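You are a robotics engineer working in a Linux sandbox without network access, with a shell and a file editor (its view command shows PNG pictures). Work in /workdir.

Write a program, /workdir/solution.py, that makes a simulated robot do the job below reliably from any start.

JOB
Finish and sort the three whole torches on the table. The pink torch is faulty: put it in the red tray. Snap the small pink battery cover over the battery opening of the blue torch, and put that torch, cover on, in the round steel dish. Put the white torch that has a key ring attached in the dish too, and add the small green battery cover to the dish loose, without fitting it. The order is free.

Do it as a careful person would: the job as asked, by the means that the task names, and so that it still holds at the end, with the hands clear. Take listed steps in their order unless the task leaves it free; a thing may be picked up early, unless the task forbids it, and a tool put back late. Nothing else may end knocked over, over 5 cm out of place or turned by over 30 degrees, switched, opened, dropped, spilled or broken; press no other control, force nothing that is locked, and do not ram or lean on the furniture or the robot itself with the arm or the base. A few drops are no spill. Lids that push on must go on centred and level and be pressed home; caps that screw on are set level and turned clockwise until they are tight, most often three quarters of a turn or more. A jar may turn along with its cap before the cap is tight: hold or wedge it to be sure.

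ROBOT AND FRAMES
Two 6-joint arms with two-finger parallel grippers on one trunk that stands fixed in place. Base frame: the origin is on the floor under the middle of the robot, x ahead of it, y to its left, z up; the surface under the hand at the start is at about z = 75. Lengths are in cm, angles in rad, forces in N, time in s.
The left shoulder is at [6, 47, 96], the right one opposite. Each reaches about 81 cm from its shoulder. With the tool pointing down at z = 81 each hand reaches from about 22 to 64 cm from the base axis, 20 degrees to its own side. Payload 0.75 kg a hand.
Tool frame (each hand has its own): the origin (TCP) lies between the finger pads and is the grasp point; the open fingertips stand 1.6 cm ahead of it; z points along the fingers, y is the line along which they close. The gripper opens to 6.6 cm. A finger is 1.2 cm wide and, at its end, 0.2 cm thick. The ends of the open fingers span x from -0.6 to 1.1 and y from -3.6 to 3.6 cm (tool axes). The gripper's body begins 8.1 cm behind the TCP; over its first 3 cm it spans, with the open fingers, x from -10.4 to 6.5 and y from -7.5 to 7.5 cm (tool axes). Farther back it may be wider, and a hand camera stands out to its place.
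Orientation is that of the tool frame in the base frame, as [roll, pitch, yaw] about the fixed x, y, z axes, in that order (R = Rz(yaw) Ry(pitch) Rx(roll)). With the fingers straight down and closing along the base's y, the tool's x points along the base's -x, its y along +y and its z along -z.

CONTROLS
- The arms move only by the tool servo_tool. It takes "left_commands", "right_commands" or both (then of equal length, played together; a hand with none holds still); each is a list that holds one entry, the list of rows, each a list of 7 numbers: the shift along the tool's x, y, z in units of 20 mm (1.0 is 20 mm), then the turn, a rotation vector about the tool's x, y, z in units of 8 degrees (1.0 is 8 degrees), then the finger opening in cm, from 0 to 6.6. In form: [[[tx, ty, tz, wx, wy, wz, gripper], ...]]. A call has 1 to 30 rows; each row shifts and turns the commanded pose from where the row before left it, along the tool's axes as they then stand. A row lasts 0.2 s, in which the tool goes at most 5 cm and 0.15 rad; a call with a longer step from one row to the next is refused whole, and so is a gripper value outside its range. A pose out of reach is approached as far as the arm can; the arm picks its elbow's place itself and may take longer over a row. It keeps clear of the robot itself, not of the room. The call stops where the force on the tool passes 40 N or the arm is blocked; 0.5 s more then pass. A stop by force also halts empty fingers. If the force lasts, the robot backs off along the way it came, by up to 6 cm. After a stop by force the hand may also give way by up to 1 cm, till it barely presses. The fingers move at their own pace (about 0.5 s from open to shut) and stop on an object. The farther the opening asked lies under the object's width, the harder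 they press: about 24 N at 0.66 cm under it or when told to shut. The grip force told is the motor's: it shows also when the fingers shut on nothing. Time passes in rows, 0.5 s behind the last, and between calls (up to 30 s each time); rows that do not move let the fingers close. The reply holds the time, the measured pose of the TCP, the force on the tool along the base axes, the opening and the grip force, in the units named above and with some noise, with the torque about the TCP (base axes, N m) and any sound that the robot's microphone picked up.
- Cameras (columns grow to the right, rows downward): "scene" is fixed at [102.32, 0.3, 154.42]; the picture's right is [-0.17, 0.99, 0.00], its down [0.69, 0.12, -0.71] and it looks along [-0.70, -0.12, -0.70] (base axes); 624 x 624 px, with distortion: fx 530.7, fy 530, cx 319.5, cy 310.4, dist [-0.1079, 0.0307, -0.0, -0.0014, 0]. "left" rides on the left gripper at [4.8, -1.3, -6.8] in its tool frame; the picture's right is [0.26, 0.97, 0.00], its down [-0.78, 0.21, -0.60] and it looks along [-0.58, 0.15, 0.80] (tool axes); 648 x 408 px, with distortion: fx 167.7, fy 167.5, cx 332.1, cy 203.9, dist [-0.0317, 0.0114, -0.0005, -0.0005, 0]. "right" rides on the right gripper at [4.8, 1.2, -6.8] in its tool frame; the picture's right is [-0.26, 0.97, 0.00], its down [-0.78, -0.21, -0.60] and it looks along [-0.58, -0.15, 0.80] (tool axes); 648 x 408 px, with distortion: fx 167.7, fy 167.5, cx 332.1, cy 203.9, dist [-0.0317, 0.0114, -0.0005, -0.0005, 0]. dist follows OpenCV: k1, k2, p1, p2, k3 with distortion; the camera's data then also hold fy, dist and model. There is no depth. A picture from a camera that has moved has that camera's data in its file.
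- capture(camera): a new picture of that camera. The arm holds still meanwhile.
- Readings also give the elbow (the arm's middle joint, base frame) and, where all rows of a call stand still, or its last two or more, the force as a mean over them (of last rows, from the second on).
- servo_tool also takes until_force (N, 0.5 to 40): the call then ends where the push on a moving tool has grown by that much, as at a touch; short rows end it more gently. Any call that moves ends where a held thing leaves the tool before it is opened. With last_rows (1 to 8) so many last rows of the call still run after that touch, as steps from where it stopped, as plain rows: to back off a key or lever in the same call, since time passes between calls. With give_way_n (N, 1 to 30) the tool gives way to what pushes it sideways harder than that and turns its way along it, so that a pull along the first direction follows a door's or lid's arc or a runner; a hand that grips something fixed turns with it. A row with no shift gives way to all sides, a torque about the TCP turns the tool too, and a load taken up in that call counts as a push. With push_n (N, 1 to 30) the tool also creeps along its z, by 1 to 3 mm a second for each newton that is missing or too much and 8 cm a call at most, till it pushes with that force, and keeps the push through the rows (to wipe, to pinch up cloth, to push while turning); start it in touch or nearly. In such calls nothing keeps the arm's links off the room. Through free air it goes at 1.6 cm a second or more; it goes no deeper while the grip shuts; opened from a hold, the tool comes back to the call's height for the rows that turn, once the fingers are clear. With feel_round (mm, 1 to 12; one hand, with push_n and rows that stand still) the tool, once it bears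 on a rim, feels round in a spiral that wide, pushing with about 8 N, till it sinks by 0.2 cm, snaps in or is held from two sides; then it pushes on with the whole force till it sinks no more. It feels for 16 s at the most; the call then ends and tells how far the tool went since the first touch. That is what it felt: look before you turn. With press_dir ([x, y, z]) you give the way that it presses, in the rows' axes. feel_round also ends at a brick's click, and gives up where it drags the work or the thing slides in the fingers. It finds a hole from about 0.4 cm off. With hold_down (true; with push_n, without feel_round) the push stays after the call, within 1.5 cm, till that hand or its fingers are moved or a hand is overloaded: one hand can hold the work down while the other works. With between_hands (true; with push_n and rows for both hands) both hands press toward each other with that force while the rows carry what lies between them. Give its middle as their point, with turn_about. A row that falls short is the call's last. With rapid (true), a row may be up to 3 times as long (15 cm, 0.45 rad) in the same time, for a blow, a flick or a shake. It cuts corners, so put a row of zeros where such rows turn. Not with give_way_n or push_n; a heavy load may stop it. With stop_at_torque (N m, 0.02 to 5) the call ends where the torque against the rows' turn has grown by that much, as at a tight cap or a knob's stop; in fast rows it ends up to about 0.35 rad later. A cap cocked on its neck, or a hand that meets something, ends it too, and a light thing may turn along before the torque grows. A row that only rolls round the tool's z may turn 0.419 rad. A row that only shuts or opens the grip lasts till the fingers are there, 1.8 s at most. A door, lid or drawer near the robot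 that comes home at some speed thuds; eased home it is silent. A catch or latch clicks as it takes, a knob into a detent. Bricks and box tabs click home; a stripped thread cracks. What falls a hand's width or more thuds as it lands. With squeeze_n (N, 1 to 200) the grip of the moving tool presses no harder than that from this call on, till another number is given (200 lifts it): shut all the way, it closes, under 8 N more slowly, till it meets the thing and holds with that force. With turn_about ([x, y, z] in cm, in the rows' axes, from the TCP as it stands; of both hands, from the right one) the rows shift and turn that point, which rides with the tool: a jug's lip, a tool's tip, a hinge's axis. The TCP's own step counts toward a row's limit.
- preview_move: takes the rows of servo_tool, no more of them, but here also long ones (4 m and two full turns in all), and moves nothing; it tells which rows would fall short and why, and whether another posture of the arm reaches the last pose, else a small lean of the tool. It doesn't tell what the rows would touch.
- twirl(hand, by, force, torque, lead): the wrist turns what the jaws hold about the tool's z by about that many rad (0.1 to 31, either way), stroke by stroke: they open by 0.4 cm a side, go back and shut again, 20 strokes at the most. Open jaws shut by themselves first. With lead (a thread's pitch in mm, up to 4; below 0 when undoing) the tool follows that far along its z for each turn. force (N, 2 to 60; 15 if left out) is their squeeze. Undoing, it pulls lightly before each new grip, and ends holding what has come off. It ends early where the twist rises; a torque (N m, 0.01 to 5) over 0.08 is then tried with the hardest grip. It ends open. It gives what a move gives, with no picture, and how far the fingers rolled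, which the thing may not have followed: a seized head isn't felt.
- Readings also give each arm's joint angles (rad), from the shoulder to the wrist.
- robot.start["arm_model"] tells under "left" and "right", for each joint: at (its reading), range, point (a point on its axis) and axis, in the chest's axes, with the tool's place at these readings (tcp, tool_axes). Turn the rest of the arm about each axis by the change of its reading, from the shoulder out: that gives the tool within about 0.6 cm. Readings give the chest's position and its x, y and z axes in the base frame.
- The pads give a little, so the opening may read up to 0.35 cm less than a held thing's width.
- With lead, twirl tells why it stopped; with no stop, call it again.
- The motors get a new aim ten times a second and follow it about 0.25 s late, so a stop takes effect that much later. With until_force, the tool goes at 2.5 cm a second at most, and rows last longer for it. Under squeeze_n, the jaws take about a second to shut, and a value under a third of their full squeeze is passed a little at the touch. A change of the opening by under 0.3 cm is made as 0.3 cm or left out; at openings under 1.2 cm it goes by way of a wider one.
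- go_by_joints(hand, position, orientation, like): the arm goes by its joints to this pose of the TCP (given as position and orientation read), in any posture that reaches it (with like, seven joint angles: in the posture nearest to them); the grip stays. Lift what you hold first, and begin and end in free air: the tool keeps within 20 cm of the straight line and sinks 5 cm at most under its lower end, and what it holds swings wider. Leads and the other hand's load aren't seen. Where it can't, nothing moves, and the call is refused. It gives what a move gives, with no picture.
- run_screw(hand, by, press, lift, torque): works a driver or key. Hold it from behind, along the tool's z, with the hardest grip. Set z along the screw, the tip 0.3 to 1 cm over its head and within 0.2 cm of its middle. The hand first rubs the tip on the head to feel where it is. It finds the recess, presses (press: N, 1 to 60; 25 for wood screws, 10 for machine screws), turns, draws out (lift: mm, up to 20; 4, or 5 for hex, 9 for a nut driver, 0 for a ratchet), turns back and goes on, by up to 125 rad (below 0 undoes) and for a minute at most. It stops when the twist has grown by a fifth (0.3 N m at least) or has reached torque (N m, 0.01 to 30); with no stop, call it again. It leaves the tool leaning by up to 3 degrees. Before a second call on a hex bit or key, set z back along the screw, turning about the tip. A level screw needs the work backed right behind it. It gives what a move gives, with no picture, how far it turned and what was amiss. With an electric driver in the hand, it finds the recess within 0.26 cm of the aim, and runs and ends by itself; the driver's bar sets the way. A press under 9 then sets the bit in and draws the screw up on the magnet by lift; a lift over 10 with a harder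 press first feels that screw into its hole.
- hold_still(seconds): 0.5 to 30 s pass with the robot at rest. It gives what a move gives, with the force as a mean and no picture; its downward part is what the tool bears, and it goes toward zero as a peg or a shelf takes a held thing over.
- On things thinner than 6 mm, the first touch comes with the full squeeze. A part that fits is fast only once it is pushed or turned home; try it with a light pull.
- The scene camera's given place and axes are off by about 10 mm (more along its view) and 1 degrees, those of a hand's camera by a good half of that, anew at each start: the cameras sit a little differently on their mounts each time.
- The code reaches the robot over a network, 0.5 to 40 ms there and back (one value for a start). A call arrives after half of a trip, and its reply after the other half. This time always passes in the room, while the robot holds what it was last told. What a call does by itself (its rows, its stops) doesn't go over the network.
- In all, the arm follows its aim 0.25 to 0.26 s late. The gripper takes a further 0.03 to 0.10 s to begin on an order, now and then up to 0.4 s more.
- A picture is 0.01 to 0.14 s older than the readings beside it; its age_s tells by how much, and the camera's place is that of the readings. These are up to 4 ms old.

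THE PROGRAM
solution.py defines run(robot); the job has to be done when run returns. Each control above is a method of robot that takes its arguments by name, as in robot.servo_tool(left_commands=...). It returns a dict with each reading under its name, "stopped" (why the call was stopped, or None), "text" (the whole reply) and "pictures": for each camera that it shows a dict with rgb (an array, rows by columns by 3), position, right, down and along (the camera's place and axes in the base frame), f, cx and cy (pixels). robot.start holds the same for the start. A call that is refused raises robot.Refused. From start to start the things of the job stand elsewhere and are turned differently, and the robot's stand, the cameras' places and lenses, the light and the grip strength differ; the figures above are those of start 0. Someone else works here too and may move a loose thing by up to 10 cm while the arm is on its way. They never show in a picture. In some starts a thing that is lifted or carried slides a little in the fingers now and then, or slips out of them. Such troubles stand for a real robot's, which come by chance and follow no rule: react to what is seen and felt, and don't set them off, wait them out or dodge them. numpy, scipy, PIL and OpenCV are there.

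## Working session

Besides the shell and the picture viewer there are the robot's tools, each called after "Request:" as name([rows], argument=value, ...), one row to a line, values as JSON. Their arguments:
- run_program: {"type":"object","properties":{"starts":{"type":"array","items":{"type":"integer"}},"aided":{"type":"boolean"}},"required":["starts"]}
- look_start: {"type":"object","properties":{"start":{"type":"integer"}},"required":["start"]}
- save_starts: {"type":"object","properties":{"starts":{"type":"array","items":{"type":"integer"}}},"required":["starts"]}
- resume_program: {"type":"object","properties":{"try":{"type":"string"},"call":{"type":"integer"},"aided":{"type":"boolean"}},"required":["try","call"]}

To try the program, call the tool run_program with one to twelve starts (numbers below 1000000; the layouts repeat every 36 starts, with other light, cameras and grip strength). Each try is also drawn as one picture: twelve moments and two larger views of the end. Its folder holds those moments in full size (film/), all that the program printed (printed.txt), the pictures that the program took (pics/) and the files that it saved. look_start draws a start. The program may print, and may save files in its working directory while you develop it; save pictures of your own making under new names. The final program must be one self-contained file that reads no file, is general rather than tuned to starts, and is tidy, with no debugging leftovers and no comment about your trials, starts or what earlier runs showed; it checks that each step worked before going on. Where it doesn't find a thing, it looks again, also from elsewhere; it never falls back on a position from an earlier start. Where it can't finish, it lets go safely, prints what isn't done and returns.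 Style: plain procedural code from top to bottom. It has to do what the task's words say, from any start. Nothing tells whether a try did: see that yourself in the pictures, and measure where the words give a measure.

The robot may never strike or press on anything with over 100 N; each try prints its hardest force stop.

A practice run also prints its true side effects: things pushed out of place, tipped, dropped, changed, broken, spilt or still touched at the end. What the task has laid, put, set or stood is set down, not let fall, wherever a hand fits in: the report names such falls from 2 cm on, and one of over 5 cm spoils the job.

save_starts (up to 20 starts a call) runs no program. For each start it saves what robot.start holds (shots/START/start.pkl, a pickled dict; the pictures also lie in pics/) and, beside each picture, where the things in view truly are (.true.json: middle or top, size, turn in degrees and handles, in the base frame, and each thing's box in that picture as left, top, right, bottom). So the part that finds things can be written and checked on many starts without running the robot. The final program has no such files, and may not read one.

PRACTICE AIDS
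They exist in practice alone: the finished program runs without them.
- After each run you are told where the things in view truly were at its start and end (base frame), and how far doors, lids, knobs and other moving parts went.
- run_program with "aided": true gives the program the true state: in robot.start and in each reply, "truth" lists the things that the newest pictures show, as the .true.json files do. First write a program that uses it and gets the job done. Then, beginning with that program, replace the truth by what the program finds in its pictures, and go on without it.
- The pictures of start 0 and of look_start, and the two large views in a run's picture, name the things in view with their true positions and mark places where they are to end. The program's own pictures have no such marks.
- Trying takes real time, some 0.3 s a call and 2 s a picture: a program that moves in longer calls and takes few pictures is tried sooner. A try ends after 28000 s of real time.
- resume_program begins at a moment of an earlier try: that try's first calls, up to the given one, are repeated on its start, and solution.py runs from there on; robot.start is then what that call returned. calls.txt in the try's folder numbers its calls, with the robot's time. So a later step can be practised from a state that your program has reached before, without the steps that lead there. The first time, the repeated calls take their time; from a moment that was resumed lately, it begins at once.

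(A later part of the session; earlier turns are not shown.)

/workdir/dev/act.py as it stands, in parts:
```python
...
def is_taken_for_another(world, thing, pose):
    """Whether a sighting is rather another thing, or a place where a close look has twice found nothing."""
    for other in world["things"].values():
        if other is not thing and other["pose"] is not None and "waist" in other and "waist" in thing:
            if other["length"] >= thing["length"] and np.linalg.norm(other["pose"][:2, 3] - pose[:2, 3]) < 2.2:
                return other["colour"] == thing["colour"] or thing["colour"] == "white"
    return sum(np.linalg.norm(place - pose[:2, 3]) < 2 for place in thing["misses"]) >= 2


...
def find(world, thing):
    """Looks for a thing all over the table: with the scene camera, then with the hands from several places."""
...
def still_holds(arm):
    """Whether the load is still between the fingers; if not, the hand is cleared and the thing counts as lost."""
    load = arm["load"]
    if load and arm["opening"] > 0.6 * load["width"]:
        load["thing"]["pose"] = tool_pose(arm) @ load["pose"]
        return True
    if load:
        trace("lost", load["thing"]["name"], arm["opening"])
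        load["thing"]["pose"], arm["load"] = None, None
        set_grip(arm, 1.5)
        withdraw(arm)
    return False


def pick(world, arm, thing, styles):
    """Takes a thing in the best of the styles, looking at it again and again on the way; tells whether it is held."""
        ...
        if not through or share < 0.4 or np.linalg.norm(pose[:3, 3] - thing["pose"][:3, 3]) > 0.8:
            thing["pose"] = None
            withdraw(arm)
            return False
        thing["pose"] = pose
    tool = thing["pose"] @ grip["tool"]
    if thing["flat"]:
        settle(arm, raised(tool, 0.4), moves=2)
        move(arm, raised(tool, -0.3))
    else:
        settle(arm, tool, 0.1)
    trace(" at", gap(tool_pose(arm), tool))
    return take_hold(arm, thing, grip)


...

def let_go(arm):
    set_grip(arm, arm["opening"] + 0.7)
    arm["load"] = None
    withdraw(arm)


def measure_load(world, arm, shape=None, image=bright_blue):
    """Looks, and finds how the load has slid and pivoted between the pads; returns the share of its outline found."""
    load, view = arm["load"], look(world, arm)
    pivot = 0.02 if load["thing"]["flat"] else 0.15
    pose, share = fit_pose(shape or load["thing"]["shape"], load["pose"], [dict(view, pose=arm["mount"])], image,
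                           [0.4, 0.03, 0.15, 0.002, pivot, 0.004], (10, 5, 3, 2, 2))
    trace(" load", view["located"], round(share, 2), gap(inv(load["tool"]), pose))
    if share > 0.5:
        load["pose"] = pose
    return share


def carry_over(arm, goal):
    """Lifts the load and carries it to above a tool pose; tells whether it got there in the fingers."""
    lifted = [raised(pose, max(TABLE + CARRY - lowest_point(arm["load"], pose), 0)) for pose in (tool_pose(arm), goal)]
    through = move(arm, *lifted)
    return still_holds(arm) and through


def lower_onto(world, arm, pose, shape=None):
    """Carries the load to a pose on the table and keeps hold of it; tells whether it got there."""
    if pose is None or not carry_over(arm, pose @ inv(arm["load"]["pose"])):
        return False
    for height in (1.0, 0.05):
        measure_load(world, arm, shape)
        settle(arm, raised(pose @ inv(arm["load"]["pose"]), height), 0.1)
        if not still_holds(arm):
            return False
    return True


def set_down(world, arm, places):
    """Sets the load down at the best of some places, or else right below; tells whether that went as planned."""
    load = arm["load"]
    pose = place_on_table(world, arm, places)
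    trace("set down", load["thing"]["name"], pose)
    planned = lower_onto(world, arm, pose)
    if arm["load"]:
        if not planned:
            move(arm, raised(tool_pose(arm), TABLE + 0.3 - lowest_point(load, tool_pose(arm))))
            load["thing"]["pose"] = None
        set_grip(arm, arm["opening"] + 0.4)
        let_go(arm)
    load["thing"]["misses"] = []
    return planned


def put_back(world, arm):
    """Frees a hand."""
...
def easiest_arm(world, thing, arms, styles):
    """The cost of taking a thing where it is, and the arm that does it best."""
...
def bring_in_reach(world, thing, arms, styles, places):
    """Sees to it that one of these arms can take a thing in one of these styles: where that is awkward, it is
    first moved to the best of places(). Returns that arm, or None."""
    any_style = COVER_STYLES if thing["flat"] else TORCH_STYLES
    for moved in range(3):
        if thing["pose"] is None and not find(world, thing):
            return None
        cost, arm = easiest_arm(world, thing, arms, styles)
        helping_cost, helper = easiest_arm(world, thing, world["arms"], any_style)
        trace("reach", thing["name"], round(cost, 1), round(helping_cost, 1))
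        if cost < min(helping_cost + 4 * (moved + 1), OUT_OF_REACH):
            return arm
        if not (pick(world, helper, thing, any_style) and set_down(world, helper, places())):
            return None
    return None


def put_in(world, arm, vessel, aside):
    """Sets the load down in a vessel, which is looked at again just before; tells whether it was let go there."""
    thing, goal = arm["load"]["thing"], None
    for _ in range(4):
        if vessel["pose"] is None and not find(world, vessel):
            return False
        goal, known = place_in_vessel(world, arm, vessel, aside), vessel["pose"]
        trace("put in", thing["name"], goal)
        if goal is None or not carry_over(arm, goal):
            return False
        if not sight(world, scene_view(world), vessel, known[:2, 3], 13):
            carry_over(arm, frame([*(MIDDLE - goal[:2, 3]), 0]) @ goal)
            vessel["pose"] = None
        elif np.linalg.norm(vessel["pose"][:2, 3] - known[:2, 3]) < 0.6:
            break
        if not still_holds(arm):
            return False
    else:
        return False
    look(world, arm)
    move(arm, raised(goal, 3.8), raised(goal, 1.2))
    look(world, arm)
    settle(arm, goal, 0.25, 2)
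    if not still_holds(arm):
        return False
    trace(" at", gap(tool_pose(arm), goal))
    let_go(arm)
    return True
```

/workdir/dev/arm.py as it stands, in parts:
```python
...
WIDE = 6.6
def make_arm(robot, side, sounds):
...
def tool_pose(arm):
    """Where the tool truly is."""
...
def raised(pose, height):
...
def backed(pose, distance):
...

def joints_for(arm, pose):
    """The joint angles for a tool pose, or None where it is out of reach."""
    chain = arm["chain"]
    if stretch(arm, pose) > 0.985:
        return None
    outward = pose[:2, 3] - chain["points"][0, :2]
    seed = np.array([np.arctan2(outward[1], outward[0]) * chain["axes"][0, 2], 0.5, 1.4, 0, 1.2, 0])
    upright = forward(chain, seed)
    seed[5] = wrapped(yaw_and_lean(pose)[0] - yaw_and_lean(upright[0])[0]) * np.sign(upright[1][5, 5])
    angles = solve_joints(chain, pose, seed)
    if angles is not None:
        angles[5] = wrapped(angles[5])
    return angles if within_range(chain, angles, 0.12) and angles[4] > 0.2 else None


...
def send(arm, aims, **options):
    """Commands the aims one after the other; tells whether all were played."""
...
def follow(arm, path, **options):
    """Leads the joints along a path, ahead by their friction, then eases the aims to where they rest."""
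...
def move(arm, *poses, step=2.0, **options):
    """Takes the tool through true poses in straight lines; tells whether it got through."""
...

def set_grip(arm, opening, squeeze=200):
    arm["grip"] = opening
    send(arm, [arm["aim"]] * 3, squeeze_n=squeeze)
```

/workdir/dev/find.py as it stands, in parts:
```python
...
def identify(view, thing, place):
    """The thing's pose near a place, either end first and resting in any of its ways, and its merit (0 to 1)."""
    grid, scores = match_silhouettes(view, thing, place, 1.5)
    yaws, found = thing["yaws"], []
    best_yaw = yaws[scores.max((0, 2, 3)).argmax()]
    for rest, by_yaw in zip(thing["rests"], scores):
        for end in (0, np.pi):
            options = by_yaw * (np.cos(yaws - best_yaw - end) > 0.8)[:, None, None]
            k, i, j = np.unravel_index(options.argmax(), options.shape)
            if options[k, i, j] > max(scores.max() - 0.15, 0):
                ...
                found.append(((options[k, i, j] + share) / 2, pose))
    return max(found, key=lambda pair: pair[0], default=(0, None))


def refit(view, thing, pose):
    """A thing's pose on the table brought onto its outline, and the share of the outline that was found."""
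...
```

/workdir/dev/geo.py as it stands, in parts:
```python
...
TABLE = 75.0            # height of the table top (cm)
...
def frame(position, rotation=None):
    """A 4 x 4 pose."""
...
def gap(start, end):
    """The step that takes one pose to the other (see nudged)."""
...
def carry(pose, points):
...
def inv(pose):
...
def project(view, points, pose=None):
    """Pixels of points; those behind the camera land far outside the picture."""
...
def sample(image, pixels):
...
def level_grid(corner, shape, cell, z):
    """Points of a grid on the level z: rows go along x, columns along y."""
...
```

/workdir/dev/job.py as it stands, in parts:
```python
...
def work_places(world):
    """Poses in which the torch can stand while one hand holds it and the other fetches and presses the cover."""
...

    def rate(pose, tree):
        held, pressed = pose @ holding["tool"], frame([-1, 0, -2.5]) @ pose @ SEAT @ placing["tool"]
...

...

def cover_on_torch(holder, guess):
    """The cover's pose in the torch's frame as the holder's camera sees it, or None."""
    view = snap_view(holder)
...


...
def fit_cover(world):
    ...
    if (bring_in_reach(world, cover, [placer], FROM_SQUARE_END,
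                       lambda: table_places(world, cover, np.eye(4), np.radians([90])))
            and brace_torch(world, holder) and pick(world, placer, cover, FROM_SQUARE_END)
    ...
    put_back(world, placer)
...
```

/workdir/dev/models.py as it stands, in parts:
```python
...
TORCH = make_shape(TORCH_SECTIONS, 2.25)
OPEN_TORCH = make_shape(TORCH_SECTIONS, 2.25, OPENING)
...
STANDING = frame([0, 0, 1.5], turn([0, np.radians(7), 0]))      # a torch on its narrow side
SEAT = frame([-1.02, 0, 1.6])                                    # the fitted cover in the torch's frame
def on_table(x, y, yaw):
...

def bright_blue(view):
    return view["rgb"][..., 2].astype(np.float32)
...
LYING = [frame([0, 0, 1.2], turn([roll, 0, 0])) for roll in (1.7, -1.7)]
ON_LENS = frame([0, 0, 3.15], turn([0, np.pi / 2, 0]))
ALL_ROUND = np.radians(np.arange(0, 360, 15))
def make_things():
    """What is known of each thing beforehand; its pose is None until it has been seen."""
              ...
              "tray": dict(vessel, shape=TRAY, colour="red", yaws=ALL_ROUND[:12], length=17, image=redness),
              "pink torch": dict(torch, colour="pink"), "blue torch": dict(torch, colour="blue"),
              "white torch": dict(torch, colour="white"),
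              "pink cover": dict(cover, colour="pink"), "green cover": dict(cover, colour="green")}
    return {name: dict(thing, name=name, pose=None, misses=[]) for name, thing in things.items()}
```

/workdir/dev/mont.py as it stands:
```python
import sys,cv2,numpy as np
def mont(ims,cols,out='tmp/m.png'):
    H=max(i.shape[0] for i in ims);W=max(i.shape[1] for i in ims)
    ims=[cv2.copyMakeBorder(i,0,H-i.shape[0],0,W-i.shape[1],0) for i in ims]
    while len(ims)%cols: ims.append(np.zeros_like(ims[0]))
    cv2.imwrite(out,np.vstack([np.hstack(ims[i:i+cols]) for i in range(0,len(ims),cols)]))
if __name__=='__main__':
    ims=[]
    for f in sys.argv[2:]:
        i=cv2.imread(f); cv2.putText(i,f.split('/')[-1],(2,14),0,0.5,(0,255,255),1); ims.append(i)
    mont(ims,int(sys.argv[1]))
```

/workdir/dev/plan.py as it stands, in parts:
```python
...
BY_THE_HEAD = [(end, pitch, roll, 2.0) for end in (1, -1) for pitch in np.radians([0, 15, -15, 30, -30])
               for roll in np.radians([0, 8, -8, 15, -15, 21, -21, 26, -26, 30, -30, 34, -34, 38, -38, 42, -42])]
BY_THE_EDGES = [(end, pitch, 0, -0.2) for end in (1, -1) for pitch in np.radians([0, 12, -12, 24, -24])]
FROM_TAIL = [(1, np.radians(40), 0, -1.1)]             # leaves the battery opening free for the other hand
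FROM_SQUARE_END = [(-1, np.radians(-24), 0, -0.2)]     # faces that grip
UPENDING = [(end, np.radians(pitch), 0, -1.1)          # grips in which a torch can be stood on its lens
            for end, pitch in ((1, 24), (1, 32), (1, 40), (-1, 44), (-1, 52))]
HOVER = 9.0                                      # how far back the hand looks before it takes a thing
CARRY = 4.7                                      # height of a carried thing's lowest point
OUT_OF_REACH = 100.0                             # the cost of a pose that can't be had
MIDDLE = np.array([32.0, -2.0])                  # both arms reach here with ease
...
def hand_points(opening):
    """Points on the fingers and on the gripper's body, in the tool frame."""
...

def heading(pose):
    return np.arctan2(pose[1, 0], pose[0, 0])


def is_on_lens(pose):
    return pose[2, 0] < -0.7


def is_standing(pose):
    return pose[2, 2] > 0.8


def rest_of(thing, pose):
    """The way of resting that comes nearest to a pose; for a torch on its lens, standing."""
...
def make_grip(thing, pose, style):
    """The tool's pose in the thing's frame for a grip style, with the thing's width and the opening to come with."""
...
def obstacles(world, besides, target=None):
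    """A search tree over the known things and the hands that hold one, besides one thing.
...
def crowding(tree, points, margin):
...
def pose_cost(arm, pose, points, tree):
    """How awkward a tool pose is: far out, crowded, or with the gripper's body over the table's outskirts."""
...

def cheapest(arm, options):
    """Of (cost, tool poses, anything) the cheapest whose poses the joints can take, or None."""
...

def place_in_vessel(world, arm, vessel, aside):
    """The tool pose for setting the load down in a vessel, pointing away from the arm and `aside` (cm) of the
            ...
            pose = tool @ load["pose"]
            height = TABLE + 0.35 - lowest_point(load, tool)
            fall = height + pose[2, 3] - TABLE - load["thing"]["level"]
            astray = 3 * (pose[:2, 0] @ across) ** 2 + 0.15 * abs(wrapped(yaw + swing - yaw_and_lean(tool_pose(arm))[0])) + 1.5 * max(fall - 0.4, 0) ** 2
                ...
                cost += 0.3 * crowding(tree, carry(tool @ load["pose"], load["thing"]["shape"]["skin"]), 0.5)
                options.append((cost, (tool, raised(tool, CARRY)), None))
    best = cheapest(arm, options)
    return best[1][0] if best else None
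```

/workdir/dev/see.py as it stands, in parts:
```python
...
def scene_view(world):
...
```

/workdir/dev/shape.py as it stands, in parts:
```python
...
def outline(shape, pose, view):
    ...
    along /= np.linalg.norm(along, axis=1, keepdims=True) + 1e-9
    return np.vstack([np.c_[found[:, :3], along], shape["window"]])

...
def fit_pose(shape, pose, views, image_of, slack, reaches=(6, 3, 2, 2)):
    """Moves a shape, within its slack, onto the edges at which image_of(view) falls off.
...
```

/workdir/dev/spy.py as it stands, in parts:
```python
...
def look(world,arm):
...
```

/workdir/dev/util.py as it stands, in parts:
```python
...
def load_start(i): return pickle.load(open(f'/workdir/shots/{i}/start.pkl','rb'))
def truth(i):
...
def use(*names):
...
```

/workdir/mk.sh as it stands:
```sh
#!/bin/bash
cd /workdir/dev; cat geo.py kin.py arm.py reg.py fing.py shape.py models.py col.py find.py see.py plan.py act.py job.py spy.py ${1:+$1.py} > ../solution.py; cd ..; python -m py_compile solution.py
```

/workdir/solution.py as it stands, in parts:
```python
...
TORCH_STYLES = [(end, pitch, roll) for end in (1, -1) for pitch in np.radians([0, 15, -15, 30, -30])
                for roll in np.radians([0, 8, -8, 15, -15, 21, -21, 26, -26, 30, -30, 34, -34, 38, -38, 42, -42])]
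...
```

View /workdir/tmp/m.png

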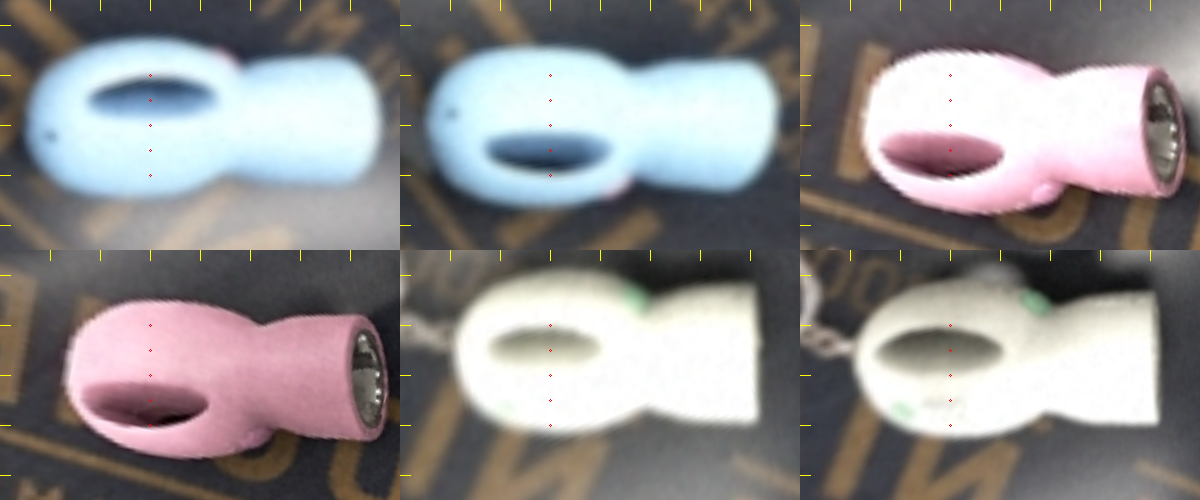

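```bash
cd /workdir; cp -r dev dev_030; python - <<'E'
def sub(f,old,new,n=1):
    s=open('dev/'+f+'.py').read(); assert old in s,(f,old); open('dev/'+f+'.py','w').write(s.replace(old,new) if n==0 else s.replace(old,new,n))
sub('arm','and angles[4] > 0.2 else None','and is_untwisted(angles) else None')
sub('arm','''def joints_for(arm, pose):''','''def is_untwisted(angles):
    """Whether the wrist is bent its usual way, clear of the straight posture in which it flips."""
    return angles[4] > 0.2 and abs(angles[3]) < 1.6


def joints_for(arm, pose):''')
sub('arm','''def set_grip(arm, opening, squeeze=200):
    arm["grip"] = opening
    send(arm, [arm["aim"]] * 3, squeeze_n=squeeze)''','''def relax(arm):
    """Stops pushing on whatever the tool touches."""
    follow(arm, [arm["joints"]])


def set_grip(arm, opening):
    arm["grip"] = min(opening, WIDE)
    if not send(arm, [arm["aim"]] * 3):
        relax(arm)''')
sub('shape','''    return np.vstack([np.c_[found[:, :3], along], shape["window"]])''','''    toward = eye - shape["window"][:, :3]
    in_view = toward[:, 2] > 0.35 * np.linalg.norm(toward, axis=1)
    return np.vstack([np.c_[found[:, :3], along], shape["window"][in_view]])''')
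sub('models','''"blue torch": dict(torch, colour="blue"),
              "white torch": dict(torch, colour="white"),''','''"white torch": dict(torch, colour="white"),
              "blue torch": dict(torch, colour="blue", shape=OPEN_TORCH, rests=[*torch["rests"], ON_LENS]),''')
sub('models','''def bright_blue(view):''','''def heading(pose):
    return np.arctan2(pose[1, 0], pose[0, 0])


def is_on_lens(pose):
    return pose[2, 0] < -0.7


def is_lying(pose):
    return abs(pose[2, 1]) > 0.7


def bright_blue(view):''')
sub('find','''    return max(found, key=lambda pair: pair[0], default=(0, None))
''','''    merit, pose = max(found, key=lambda pair: pair[0], default=(0, None))
    if merit and is_lying(pose):
        side = np.sign(pose[2, 1])
        if darkness(view, pose, [-1.1, 0.8 * side, -0.55], [-1.1, 0.8 * side, 0.7]) < 0:      # the slot's side
            pose = refit(view, thing, on_table(*pose[:2, 3], heading(pose)) @ LYING[int(side > 0)])[0]
    return merit, pose


def darkness(view, pose, here, there):
    """By what share one spot of a torch is darker than another."""
    spots = np.array([here, there])[:, None] + np.outer(np.linspace(-0.4, 0.4, 7), [1, 0, 0])
    first, second = sample(view["rgb"].mean(2, dtype=np.float32), project(view, carry(pose, spots))).mean(1)
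    return 1 - first / (second + 1)
''')
sub('plan','''def heading(pose):
    return np.arctan2(pose[1, 0], pose[0, 0])


def is_on_lens(pose):
    return pose[2, 0] < -0.7


def is_standing(pose):
    return pose[2, 2] > 0.8


''','')
s=open('dev/plan.py').read()
a=s.index('def cheapest'); b=s.index('def place_in_vessel')
s=s[:a]+'''def cheapest(options):
    """Of (cost, pairs of an arm and a tool pose, anything) the cheapest whose poses the joints can take, or None."""
    for option in sorted((option for option in options if option[0] < OUT_OF_REACH), key=lambda option: option[0]):
        if all(joints_for(arm, pose) is not None for arm, pose in option[1]):
            return option
    return None


def approach(arm, tool, points, tree):
    """The cost of taking a thing with the tool at a pose, and the poses that the arm needs for it."""
    hover = backed(tool, HOVER)
    cost = pose_cost(arm, tool, points, tree)
    if cost < OUT_OF_REACH and pose_cost(arm, hover, points, tree) >= OUT_OF_REACH:
        cost = OUT_OF_REACH
    return cost, [(arm, tool), (arm, hover), (arm, raised(tool, CARRY))]


def best_grip(arm, thing, pose, styles, tree):
    """The cost of the best of these styles for taking a thing at a pose, and that grip."""
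    options = []
    for style in styles:
        grip = make_grip(thing, pose, style)
        cost, needs = approach(arm, pose @ grip["tool"], hand_points(grip["opening"]), tree)
        options.append((cost + 1.5 * style[1] ** 2 + 10 * style[2] ** 2, needs, grip))
    best = cheapest(options)
    return (best[0], best[2]) if best else (OUT_OF_REACH, None)


def lowest_point(load, tool):
    return carry(tool @ load["pose"], load["thing"]["shape"]["skin"])[:, 2].min()


def table_places(world, thing, rest, yaws=ALL_ROUND[::2], next_step=lambda pose, tree: (0, [])):
    """Options for a thing's pose on free spots in front of the robot; next_step tells the cost of what is to
    follow there, and the tool poses that it needs."""
    tree, places = obstacles(world, thing), []
    for spot in level_grid((28, -20), (7, 17), 2.0, TABLE).reshape(-1, 3):
        room = tree.query(spot + [0, 0, 2])[0]
        for yaw in yaws if room > 0.5 * thing["length"] + 1.2 else ():
            pose = on_table(*spot[:2], yaw) @ rest
            cost, needs = next_step(pose, tree)
            places.append((cost + 0.04 * np.linalg.norm(spot[:2] - MIDDLE) + 0.2 * max(7 - room, 0), needs, pose))
    return [place for place in places if place[0] < OUT_OF_REACH]


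def places_to_take(world, thing, rest, arm, style):
    """Options for a thing's pose at which an arm can then take it in a style."""
    grip = make_grip(thing, rest, style)
    points = hand_points(grip["opening"] + 1)
    return table_places(world, thing, rest, ALL_ROUND, lambda pose, tree: approach(arm, pose @ grip["tool"], points, tree))


def place_on_table(world, arm, places):
    """The one of these places at which the arm best sets its load down, or None."""
    load = arm["load"]
    tree, points, options = obstacles(world, load["thing"]), hand_points(arm["opening"] + 2), []
    for cost, needs, pose in places:
        tool = pose @ inv(load["pose"])
        own_cost, own_needs = approach(arm, tool, points, tree)
        turning = np.linalg.norm(gap(tool_pose(arm), tool)[3:])
        options.append((cost + own_cost + 0.1 * turning, own_needs + needs, pose))
    best = cheapest(options)
    return best[2] if best else None


'''+s[b:]
s=s.replace('''                options.append((cost, (tool, raised(tool, CARRY)), None))
    best = cheapest(arm, options)
    return best[1][0] if best else None''','''                options.append((cost, [(arm, tool), (arm, raised(tool, CARRY))], tool))
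    best = cheapest(options)
    return best[2] if best else None''').replace('height = TABLE + 0.35 - lowest_point(load, tool)','height = TABLE + FLOOR + 0.2 - lowest_point(load, tool)').replace('- TABLE - load["thing"]["level"]','- TABLE - FLOOR - load["thing"]["level"]')
s=s.replace('''OUT_OF_REACH = 100.0 ''','''FLOOR = 0.4                                      # height of the vessels' floors
OUT_OF_REACH = 100.0 ''')
open('dev/plan.py','w').write(s)

sub('act','"waist" in other and "waist" in thing','"flat" in other and "flat" in thing')
sub('act','''    if load and arm["opening"] > 0.6 * load["width"]:''','''    if load and arm["opening"] > 0.55 * load["width"]:''')
sub('act','''        set_grip(arm, 1.5)
''','''        set_grip(arm, load["width"] + 1.5)
''')
sub('act','''        move(arm, raised(tool, -0.3))
''','''        move(arm, raised(tool, -0.25))
        relax(arm)
''')
sub('act','''def let_go(arm):
    set_grip(arm, arm["opening"] + 0.7)
''','''def let_go(arm, room=0.9):
    set_grip(arm, arm["opening"] + room)
''')
s=open('dev/act.py').read()
a=s.index('def measure_load'); b=s.index('def carry_over')
s=s[:a]+'''def measure_load(world, arm, image=bright_blue):
    """Looks, and finds how the load has slid, pivoted and rolled between the pads.
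    Returns the picture, posed in the tool's frame, and the share of the load's outline found in it."""
    load, view = arm["load"], dict(look(world, arm), pose=arm["mount"])
    axis = load["pose"][:3, 0] * [1, 0, 1] / np.linalg.norm(load["pose"][::2, 0])
    jaws = frame(load["pose"][:3, 3], np.column_stack([axis, [0, 1, 0], np.cross(axis, [0, 1, 0])]))
    shape, flat = load["thing"]["shape"], load["thing"]["flat"]
    roll = 0.15 if shape is OPEN_TORCH and load["rest"] is STANDING else 0.002
    pose, share = fit_pose(shape, inv(jaws) @ load["pose"], [dict(view, pose=inv(jaws) @ arm["mount"])], image,
                           [0.4, 0.03, 0.05 if flat else 0.25, roll, 0.02 if flat else 0.15, 0.004], (10, 5, 3, 2, 2))
    trace(" load", view["located"], round(share, 2), gap(np.eye(4), load["tool"] @ jaws @ pose))
    if share > 0.45:
        load["pose"] = jaws @ pose
    return view, share


'''+s[b:]
s=s.replace('def lower_onto(world, arm, pose, shape=None):','def lower_onto(world, arm, pose):').replace('measure_load(world, arm, shape)','measure_load(world, arm)')
s=s.replace('''        set_grip(arm, arm["opening"] + 0.4)
        let_go(arm)
''','''        let_go(arm, 2.2)
    if planned and load["rest"] is STANDING and not is_on_lens(pose):
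        load["thing"]["pose"] = None                # a torch doesn't keep its balance on its narrow side
''')
s=s.replace('COVER_STYLES if thing["flat"] else TORCH_STYLES','BY_THE_EDGES if thing["flat"] else BY_THE_HEAD')
a=s.index('def put_in')
s=s[:a]+'''def is_in_place(world, arm, vessel):
    """Whether a vessel under the hand still stands where it was seen."""
    fits = [refit(view, vessel, vessel["pose"]) for view in (scene_view(world), look(world, arm))]
    trace(" vessel", *[(round(share, 2), gap(vessel["pose"], pose)) for pose, share in fits])
    return any(share > 0.35 and np.linalg.norm(pose[:2, 3] - vessel["pose"][:2, 3]) < 0.7 for pose, share in fits)


def put_in(world, arm, vessel, aside):
    """Sets the load down in a vessel, which is looked at again just before; tells whether it was let go there."""
    for _ in range(3):
        if vessel["pose"] is None and not find(world, vessel):
            return False
        goal = place_in_vessel(world, arm, vessel, aside)
        trace("put in", arm["load"]["thing"]["name"], goal)
        if goal is None or not carry_over(arm, goal):
            return False
        if is_in_place(world, arm, vessel):
            break
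        vessel["pose"] = None
        if not carry_over(arm, frame([*(MIDDLE - goal[:2, 3]), 0]) @ goal):
            return False
    else:
        return False
    move(arm, raised(goal, 3.8), raised(goal, 2.7))
    look(world, arm)
    for height in (2.7, 2.1, 1.5, 1.0, 0.5, 0):
        move(arm, raised(goal, height))
        trace(" down", height, gap(tool_pose(arm), raised(goal, height)), arm["force"], arm["opening"])
        if height < 2.5 and tool_pose(arm)[2, 3] - goal[2, 3] - height > 0.3:       # it has landed on something
            relax(arm)
            break
    if not still_holds(arm):
        return False
    let_go(arm)
    return True
'''
open('dev/act.py','w').write(s)

s=open('dev/job.py').read()
a=s.index('    def rate(pose, tree):'); b=s.index('def cover_on_torch')
s=s[:a]+'''    def working(pose, tree):
        held, pressed = pose @ holding["tool"], frame([-1, 0, -2.5]) @ pose @ SEAT @ placing["tool"]
        body = np.vstack([carry(pose, TORCH["skin"]), carry(held, holder_points)])
        cost = (pose_cost(placer, pressed, placer_points, tree) + 0.5 * crowding(tree, body, 2.0)
                + crowding(fetching, body, 4.0) + abs(heading(pose) - np.pi / 2)
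                + 0.2 * max(pose[1, 3] + 5 - cover["pose"][1, 3], 0))
        return cost, [(placer, pose @ SEAT @ placing["tool"])]

    return table_places(world, torch, STANDING, np.radians([60, 75, 90, 105]), working)


def take_by_tail(world, holder):
    """Gets the blue torch into the holder's fingers with its opening free. Where the torch lies on its side
    or points the wrong way for that, it is first stood on its lens."""
    torch = world["things"]["blue torch"]
    for _ in range(6):
        if torch["pose"] is None and not find(world, torch):
            return False
        if is_lying(torch["pose"]) or easiest_arm(world, torch, [holder], FROM_TAIL)[0] > 4:
            arm = bring_in_reach(world, torch, world["arms"], UPENDING,
                                 lambda: places_to_take(world, torch, rest_of(torch, torch["pose"]), holder, FROM_TAIL[0]))
            if arm is not None and pick(world, arm, torch, UPENDING):
                set_down(world, arm, places_to_take(world, torch, ON_LENS, holder, FROM_TAIL[0]))
        elif pick(world, holder, torch, FROM_TAIL):
            view = measure_load(world, holder)[0]
            trace(" window", darkness(view, holder["load"]["pose"], [-1, 0, 1.53], [1.6, 0, 1.3]))
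            if darkness(view, holder["load"]["pose"], [-1, 0, 1.53], [1.6, 0, 1.3]) > 0.25:
                return True
            put_back(world, holder)
    return False


def brace_torch(world, holder):
    """Takes the blue torch by its tail and presses it lightly onto the table at a good place to work."""
    if not (take_by_tail(world, holder) and lower_onto(world, holder, place_on_table(world, holder, work_places(world)))):
        return False
    move(holder, raised(tool_pose(holder), -0.4))
    send(holder, [raised(holder["aim"], -0.4)] * 2)
    return measure_load(world, holder)[1] > 0.6 and still_holds(holder)


'''+s[b:]
s=s.replace('COVER_STYLES if thing["flat"] else TORCH_STYLES','BY_THE_EDGES if thing["flat"] else BY_THE_HEAD')
s=s.replace('lambda: table_places(world, cover, np.eye(4), np.radians([90])))','lambda: places_to_take(world, cover, np.eye(4), placer, FROM_SQUARE_END[0]))')
s=s.replace('''        for _ in range(4):
            if name == "blue torch"''','''        if name in SKIP: continue  # trace
        for _ in range(4):
            if name == "blue torch"''')
open('dev/job.py','w').write(s)
open('dev/spy.py','a').write('SKIP=()\n')
open('dev/only.py','w').write('SKIP=("pink torch","green cover","white torch")\n')
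E
cat > tmp/p5.py <<'E'
import sys; sys.path.insert(0,'dev')
from util import *
use('geo','kin','arm','reg','fing','shape','models','col','find','see','plan','act','job')
N={'pink torch':'pink','blue torch':'blue','white torch':'white','pink cover':'pc','green cover':'gc','dish':'dish','tray':'tray'}
def trace(*a): pass
def P(p): return None if p is None else '(%.0f,%.0f,%.0f)'%(*p[:2,3],np.degrees(heading(p) if not is_on_lens(p) else np.arctan2(p[1,2],p[0,2])))
def grab(w,arm,th,styles):
    c,g=best_grip(arm,th,th['pose'],styles,obstacles(w,th))
    arm['load']=dict(g,thing=th,pose=inv(g['tool'])); arm['read']=th['pose']@g['tool']; arm['opening']=g['width']-.15
    return '%s%.1f[%d,%d,%d]'%(arm['side'][0],c,g['style'][0],*np.degrees(g['style'][1:3]).round())
def job(i):
    class R: start=load_start(i)
    w={'arms':[make_arm(R,s,[]) for s in('left','right')],'things':make_things()}; T=truth(i); o=str(i); t0=time.time(); L,Rr=w['arms']
    for n in N:
        if N[n] not in T: continue
        t=T[N[n]]; th=w['things'][n]; th['pose']=on_table(*t['centre'][:2],np.radians(t['yaw']))@th['rests'][2 if n=='white torch' else 0]
    for n,v,aside in(('pink torch','tray',0),('green cover','dish',0),('white torch','dish',1.8)):
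        th=w['things'][n]; ve=w['things'][v]
        if th['pose'] is None: continue
        d=[np.linalg.norm(ve['pose'][:2,3]-a['chain']['points'][0,:2]) for a in w['arms']]; arms=[a for a,x in zip(w['arms'],d) if x<=max(min(d),56)]
        st=BY_THE_EDGES if th['flat'] else BY_THE_HEAD
        c,arm=easiest_arm(w,th,arms,st)
        if c<100: o+=' '+n[0]+':'+grab(w,arm,th,st)+('' if place_in_vessel(w,arm,ve,aside) is not None else 'NOPLACE'); arm['load']=None
        else: o+=' '+n[0]+':RELAY'
        th['pose']=None
    b=w['things']['blue torch']; o+=' |'
    for k in range(4):
        if is_lying(b['pose']) or easiest_arm(w,b,[Rr],FROM_TAIL)[0]>4:
            c,arm=easiest_arm(w,b,w['arms'],UPENDING); hc,h=easiest_arm(w,b,w['arms'],BY_THE_HEAD)
            if c>=min(hc+4,100):
                if hc>=100: o+=' STUCK'; break
                o+=' lay '+grab(w,h,b,BY_THE_HEAD); p=place_on_table(w,h,places_to_take(w,b,rest_of(b,b['pose']),Rr,FROM_TAIL[0])); h['load']=None; o+=str(P(p))
                if p is None: break
                s=i%2*2-1; b['pose']=on_table(*p[:2,3],heading(p))@frame([0,-2.4*s,0])@LYING[int(s<0)]
            else:
                o+=' up '+grab(w,arm,b,UPENDING); p=place_on_table(w,arm,places_to_take(w,b,ON_LENS,Rr,FROM_TAIL[0])); arm['load']=None; o+=str(P(p))
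                if p is None: break
                b['pose']=p
        else:
            o+=' tail '+grab(w,Rr,b,FROM_TAIL); p=place_on_table(w,Rr,work_places(w)); o+=str(P(p))
            if p is not None: Rr['read']=p@Rr['load']['tool']; o+=' dish' if place_in_vessel(w,Rr,w['things']['dish'],-2) is not None else ' NODISH'
            break
    return o+' %.0fs'%(time.time()-t0)
import multiprocessing as mp
with mp.Pool(os.cpu_count()) as p: print(*p.map(job,range(36)),sep='\n')
E
nproc; OMP_NUM_THREADS=1 python tmp/p5.py
```

```text
2
0 p:l0.1[1,0,0] g:r2.2[1,24,0] w:r1.8[1,0,21] | lay l0.3[-1,0,0](32,-2,90) up r0.8[1,24,0](38,0,-75) tail r1.1[1,40,0](30,-2,90) dish 3s
1 p:l0.8[1,-30,0] g:r0.3[-1,0,0] w:r1.0[1,15,15] | tail r3.1[1,40,0](32,-8,90) dish 2s
2 p:l0.5[-1,15,8] g:r0.2[1,0,0] w:r1.9[1,0,21] | up r1.2[-1,44,0](32,-2,-30) tail r1.1[1,40,0](32,-2,90) dish 2s
3 p:l0.3[1,15,0] g:r0.4[-1,0,0] w:r3.3[1,0,26] | up l1.0[1,24,0](38,-4,165) tail r1.1[1,40,0](32,-2,90) dish 2s
4 p:l0.1[-1,0,0] g:r2.7[-1,0,0] w:r1.8[1,0,21] | up r0.6[1,24,0](32,-2,-60) tail r1.1[1,40,0](32,-2,90) dish 2s
5 p:l1.4[-1,-30,15] g:r0.2[-1,-12,0] w:r0.3[1,0,8] | up l1.8[1,24,0](38,0,-165) tail r1.1[1,40,0](32,-8,90) dish 2s
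6 p:l0.6[1,30,0] g:r0.2[1,0,0] w:r1.0[1,15,15] | lay l0.4[-1,0,0](40,8,45) up l0.4[1,24,0](32,-8,165) tail r1.1[1,40,0](32,-8,90) dish 3s
7 p:l0.6[-1,15,8] g:r0.2[1,0,0] w:r0.4[1,0,8] | lay r0.3[-1,0,0](38,-4,-30) up l0.6[1,24,0](32,-4,-45) tail r1.0[1,40,0](40,6,105) dish 3s
8 p:l0.3[1,0,0] g:r0.3[-1,0,0] w:r0.4[1,0,8] | lay l0.4[-1,-15,0](40,6,45) up l0.5[1,24,0](32,-2,150) tail r1.1[1,40,0](30,-14,105) dish 3s
9 p:l0.1[1,0,0] g:r0.2[1,12,0] w:r1.4[1,0,15] | tail r1.3[1,40,0](32,-4,90) dish 2s
10 p:l0.1[-1,0,0] g:r0.3[1,12,0] w:r1.8[1,0,21] | up l0.8[1,24,0](40,4,-165) tail r1.1[1,40,0](32,-12,90) dish 2s
11 p:l0.9[-1,15,8] g:r0.1[1,0,0] w:r3.3[1,0,26] | up r0.5[1,24,0](32,-2,-60) tail r1.1[1,40,0](32,-2,90) dish 2s
12 p:l0.5[1,-15,0] g:r0.4[-1,-12,0] w:r3.3[1,0,26] | up r0.8[1,24,0](32,-2,-45) tail r1.1[1,40,0](32,-2,90) dish 2s
13 p:l1.4[-1,15,15] g:r0.5[-1,-12,0] w:r1.0[1,15,15] | up r1.2[-1,44,0](28,4,-45) tail r1.1[1,40,0](32,-8,90) dish 2s
14 p:l2.2[1,30,-15] g:r0.6[-1,24,0] w:r1.4[1,0,15] | lay r0.3[-1,0,0](30,-2,90) up r1.0[1,24,0](38,-4,-105) tail r1.1[1,40,0](32,-4,90) dish 3s
15 p:l0.4[1,-15,0] g:r2.7[-1,0,0] w:r1.0[1,15,15] | tail r1.1[1,40,0](32,-8,90) dish 1s
16 p:l0.4[1,0,0] g:r0.2[-1,0,0] w:r1.8[1,0,21] | up l0.7[1,24,0](38,0,-165) tail r1.1[1,40,0](32,-2,90) dish 2s
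17 p:l0.7[-1,-30,0] g:r0.2[-1,0,0] w:r3.3[1,0,26] | up r0.8[1,24,0](32,-2,-60) tail r1.1[1,40,0](32,-2,90) dish 3s
18 p:l0.5[-1,-15,8] g:r0.3[1,0,0] w:r0.4[1,0,8] | tail r1.2[1,40,0](32,-4,90) dish 1s
19 p:l0.3[1,0,0] g:RELAY w:RELAY | up l1.5[1,24,0](38,-8,165) tail r1.1[1,40,0](32,-2,90) dish 2s
20 p:l0.4[-1,15,0] g:r2.3[1,24,0] w:r1.8[1,0,21] | up l0.8[1,24,0](38,2,-165) tail r1.1[1,40,0](32,-2,90) dish 2s
21 p:l0.5[-1,0,8] g:r1.9[1,-24,0] w:r1.8[1,0,21] | up l1.2[-1,44,0](34,-14,105) tail r1.1[1,40,0](32,-2,90) dish 2s
22 p:l2.6[1,15,-26] g:r0.3[1,0,0] w:r1.0[1,15,15] | up r1.4[1,24,0](28,-4,-60) tail r1.1[1,40,0](32,-8,90) dish 2s
23 p:l1.0[-1,30,0] g:r0.1[-1,0,0] w:r1.4[1,0,15] | up l1.3[1,24,0](38,-4,180) tail r1.1[1,40,0](32,-4,90) dish 2s
24 p:l1.3[1,30,8] g:r0.5[1,12,0] w:r0.7[1,0,8] | up l0.7[1,24,0](38,-2,180) tail r1.1[1,40,0](30,0,90) dish 2s
25 p:l0.9[-1,30,8] g:r0.4[1,0,0] w:r0.4[1,0,8] | lay r0.4[1,0,0](32,-16,-90) up r0.4[1,24,0](32,-4,-150) tail r1.0[1,40,0](32,-4,90) dish 3s
26 p:l0.7[1,-30,0] g:r0.3[1,0,0] w:r3.3[1,0,26] | lay l0.5[-1,0,0](32,-2,90) up r0.8[1,24,0](38,-4,-105) tail r1.1[1,40,0](32,-2,90) dish 3s
27 p:RELAY g:r0.4[-1,0,0] w:r3.3[1,0,26] | up r0.6[1,24,0](32,-2,-60) tail r1.1[1,40,0](32,-2,90) dish 2s
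28 p:l0.3[-1,0,0] g:r0.3[1,0,0] w:r1.4[1,0,15] | up r0.5[1,24,0](32,-4,-60) tail r1.0[1,40,0](32,-4,90) dish 2s
29 p:l0.4[1,0,0] g:r0.4[-1,0,0] w:r0.3[1,0,8] | tail r1.1[1,40,0](32,-10,90) dish 1s
30 p:l1.2[-1,15,15] g:r0.3[1,0,0] w:r1.8[1,0,21] | lay l3.9[-1,30,-21](32,-10,-60) up r0.6[1,24,0](38,0,-75) tail r1.1[1,40,0](32,-2,90) dish 3s
31 p:l0.9[1,30,0] g:r0.3[-1,-12,0] w:r0.3[1,0,8] | lay r0.5[-1,-15,0](38,-6,-30) up r0.6[1,24,0](36,-6,-165) tail r1.1[1,40,0](32,-10,90) dish 3s
32 p:l0.3[1,-15,0] g:r0.1[1,0,0] w:r1.0[1,15,15] | up r1.8[1,24,0](28,-10,-60) tail r1.0[1,40,0](34,-10,90) dish 2s
33 p:l2.2[1,-15,-21] g:r0.4[1,0,0] w:r0.4[1,0,8] | lay l0.6[1,0,8](38,10,75) up r0.7[1,32,0](32,-4,-150) tail r1.0[1,40,0](32,-4,90) dish 3s
34 p:l2.0[-1,30,15] g:r0.3[-1,0,0] w:r3.3[1,0,26] | lay r0.4[-1,0,0](32,-2,90) up r0.8[1,24,0](38,-4,-105) tail r1.1[1,40,0](32,-6,90) dish 3s
35 p:l0.4[-1,0,8] g:r0.2[-1,0,0] w:r1.9[1,0,21] | lay l0.4[1,-15,0](36,2,45) up r0.7[1,24,0](32,-2,-150) tail r1.1[1,40,0](32,-2,90) dish 3s
```

```bash
cd /workdir; ./mk.sh only; python - <<'E'
import sys; sys.path.insert(0,'dev')
from util import *
for i in (19,27): print({k:(v['centre'][:2],v['yaw']) for k,v in truth(i).items() if k in('pink','blue','white','pc','gc','dish','tray')})
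E
```

```text
{'pink': ([49.7, 20.0], 142.0), 'tray': ([32.2, 25.7], -125.0), 'blue': ([29.9, 0.2], -176.0), 'dish': ([48.4, 0.2], 76.0), 'gc': ([30.1, -25.8], 31.0), 'white': ([69.9, -17.9], -69.0), 'pc': ([40.0, 15.0], 90.0)}
{'pink': ([54.0, -7.3], 109.0), 'tray': ([38.2, 31.1], -6.0), 'blue': ([27.7, -8.4], -154.0), 'dish': ([54.8, -27.0], -119.0), 'gc': ([30.6, -24.0], 174.0), 'white': ([69.9, -27.9], -69.0), 'pc': ([40.0, 5.0], 90.0)}
```

Request:
run_program(starts=[12,0], aided=true)

```text
start 12: the program ran to its end; ended at 275 s after 162 calls; force stops 0; side effects: none; picture: runs/034_start12/film.png
truly, at the start (base frame, cm): torch middle [53.6, 12.0, 76.5], turned 139.0 degrees; red reject tray middle [29.0, 20.5, 76.7], turned 102.0 degrees; covered torch middle [41.9, -3.9, 76.5], turned 96.0 degrees; steel parts dish middle [47.5, -19.2, 76.7], turned -158.0 degrees; battery cover middle [26.5, -19.2, 75.2], turned 7.0 degrees; torch middle [69.9, -27.9, 76.2], turned -69.0 degrees; pliers middle [34.9, 78.8, 75.8], turned 180.0 degrees; screw jar middle [51.0, 61.0, 78.0], turned 90.0 degrees; press lever middle [58.9, 46.2, 100.2], turned to -0.0 degrees (shut 0.0, open 100.0); kitchen scale middle [61.0, 74.0, 75.9], turned 90.0 degrees; battery cover middle [40.0, 5.0, 75.2], turned 90.0 degrees; light module middle [63.1, -7.0, 75.5], turned -96.0 degrees; press ram middle [64.0, 42.0, 91.0], slid to -0.0 (shut 0.0, open 5.2); light module middle [67.0, -10.9, 75.5], turned -80.0 degrees; light module middle [63.4, -1.1, 75.7], turned -131.0 degrees; kitchen scale tare button middle [69.6, 79.5, 76.9], slid to -0.0 (shut 0.0, open 0.2)
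truly, at the end (base frame, cm): torch middle [53.6, 12.0, 76.5], turned 139.0 degrees; red reject tray middle [37.3, 18.8, 76.7], turned 102.0 degrees; covered torch middle [49.1, -21.0, 76.6], turned 46.0 degrees; steel parts dish middle [47.5, -19.2, 76.7], turned -158.0 degrees; battery cover middle [26.5, -19.2, 75.2], turned 7.0 degrees; torch middle [69.9, -27.9, 76.2], turned -69.0 degrees; press lever middle [58.9, 46.2, 100.2], turned to -0.0 degrees (shut 0.0, open 100.0); battery cover middle [49.7, -22.8, 77.2], turned 47.0 degrees; press ram middle [64.0, 42.0, 91.0], slid to -0.0 (shut 0.0, open 5.2); screw jar middle [51.0, 61.0, 78.0], turned 90.0 degrees; microfibre cloth middle [34.8, -71.3, 75.3], its own corners [[45.6, -81.5, 75.3], [45.1, -61.1, 75.3], [24.5, -61.5, 75.3], [25.0, -81.9, 75.4]], 100% lying open; index card middle [56.0, -62.0, 75.1], turned 90.0 degrees
truly, parts that move: press lever turns from 0 (shut) to 100 (open) degrees: -0 at the start, -0 to -0 on the way, -0 at the end; press ram slides from 0 (shut) to 52 (open) mm: -0 at the start, -0 to -0 on the way, -0 at the end; kitchen scale tare button slides from 0 (shut) to 2 (open) mm: -0 at the start, -0 to -0 on the way, -0 at the end; tuck box lid turns from 0 (shut) to 150 (open) degrees: -0 at the start, -0 to -0 on the way, -0 at the end; module switch slides from 0 (shut) to 0 (open) mm: -0 at the start, -0 to -0 on the way, -0 at the end
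solution.py:1282: UserWarning: Gimbal lock detected. Setting third angle to zero since it is not possible to uniquely determine all angles.
  trace("set down", load["thing"]["name"], pose)

start 0: the program ran to its end; ended at 253 s after 116 calls; force stops 0; side effects: blue torch is still touched; picture: runs/034_start0/film.png
truly, at the start (base frame, cm): torch middle [47.0, 13.6, 76.5], turned 27.0 degrees; red reject tray middle [25.6, 23.2, 76.7], turned 152.0 degrees; covered torch middle [24.8, 6.5, 76.5], turned -31.0 degrees; steel parts dish middle [41.7, -13.1, 76.7], turned -73.0 degrees; battery cover middle [21.7, -24.2, 75.2], turned 134.0 degrees; torch middle [64.9, -22.9, 76.2], turned -69.0 degrees; battery cover middle [35.0, 10.0, 75.2], turned 90.0 degrees; index card middle [51.0, -57.0, 75.1], turned 90.0 degrees; microfibre cloth middle [29.8, -66.3, 75.3], its own corners [[40.6, -76.5, 75.3], [40.1, -56.1, 75.3], [19.5, -56.5, 75.3], [20.0, -76.9, 75.4]], 100% lying open; hair tie middle [66.7, -36.2, 81.1], turned 90.0 degrees; mating upper half middle [57.0, 13.8, 75.7], turned 41.0 degrees; tuck box lid middle [67.0, -37.0, 80.4], turned to -0.0 degrees (shut 0.0, open 150.0); sponge middle [64.5, -56.0, 76.6]; lower shell middle [58.5, 9.9, 75.7], turned 71.0 degrees; light module middle [58.4, 3.9, 75.7], turned -131.0 degrees; tuck box middle [66.7, -37.0, 77.7], turned 90.0 degrees
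truly, at the end (base frame, cm): torch middle [47.0, 13.6, 76.5], turned 27.0 degrees; red reject tray middle [25.6, 23.2, 76.7], turned 152.0 degrees; covered torch middle [29.9, -3.6, 76.5], turned 90.0 degrees; steel parts dish middle [41.7, -13.1, 76.7], turned -73.0 degrees; battery cover middle [21.7, -24.2, 75.2], turned 134.0 degrees; torch middle [64.9, -22.9, 76.2], turned -69.0 degrees; battery cover middle [35.8, 1.9, 75.2], turned -13.0 degrees; light module middle [58.1, -2.0, 75.5], turned -96.0 degrees; light module middle [58.4, 3.9, 75.7], turned -131.0 degrees; light module middle [62.0, -5.9, 75.5], turned -80.0 degrees; lower shell middle [58.5, 9.9, 75.7], turned 71.0 degrees; light module middle [62.3, -0.5, 75.7], turned 59.0 degrees; light module middle [61.6, 2.3, 75.7], turned -106.0 degrees; mating upper half middle [57.0, 13.8, 75.7], turned 41.0 degrees; mating upper half middle [64.1, 6.3, 75.9], turned 112.0 degrees; mating upper half middle [63.0, 9.3, 75.7], turned -166.0 degrees
truly, parts that move: tuck box lid turns from 0 (shut) to 150 (open) degrees: -0 at the start, -0 to -0 on the way, -0 at the end; press ram slides from 0 (shut) to 52 (open) mm: -0 at the start, -0 to -0 on the way, -0 at the end; screwdriver direction slider slides from 0 (shut) to 7 (open) mm: 0 at the start, 0 to 0 on the way, 0 at the end; press lever turns from 0 (shut) to 100 (open) degrees: -0 at the start, -0 to -0 on the way, -0 at the end; torch button slides from 0 (shut) to 1 (open) mm: -0 at the start, -0 to -0 on the way, -0 at the end
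solution.py:1282: UserWarning: Gimbal lock detected. Setting third angle to zero since it is not possible to uniquely determine all angles.
  trace("set down", load["thing"]["name"], pose)
```

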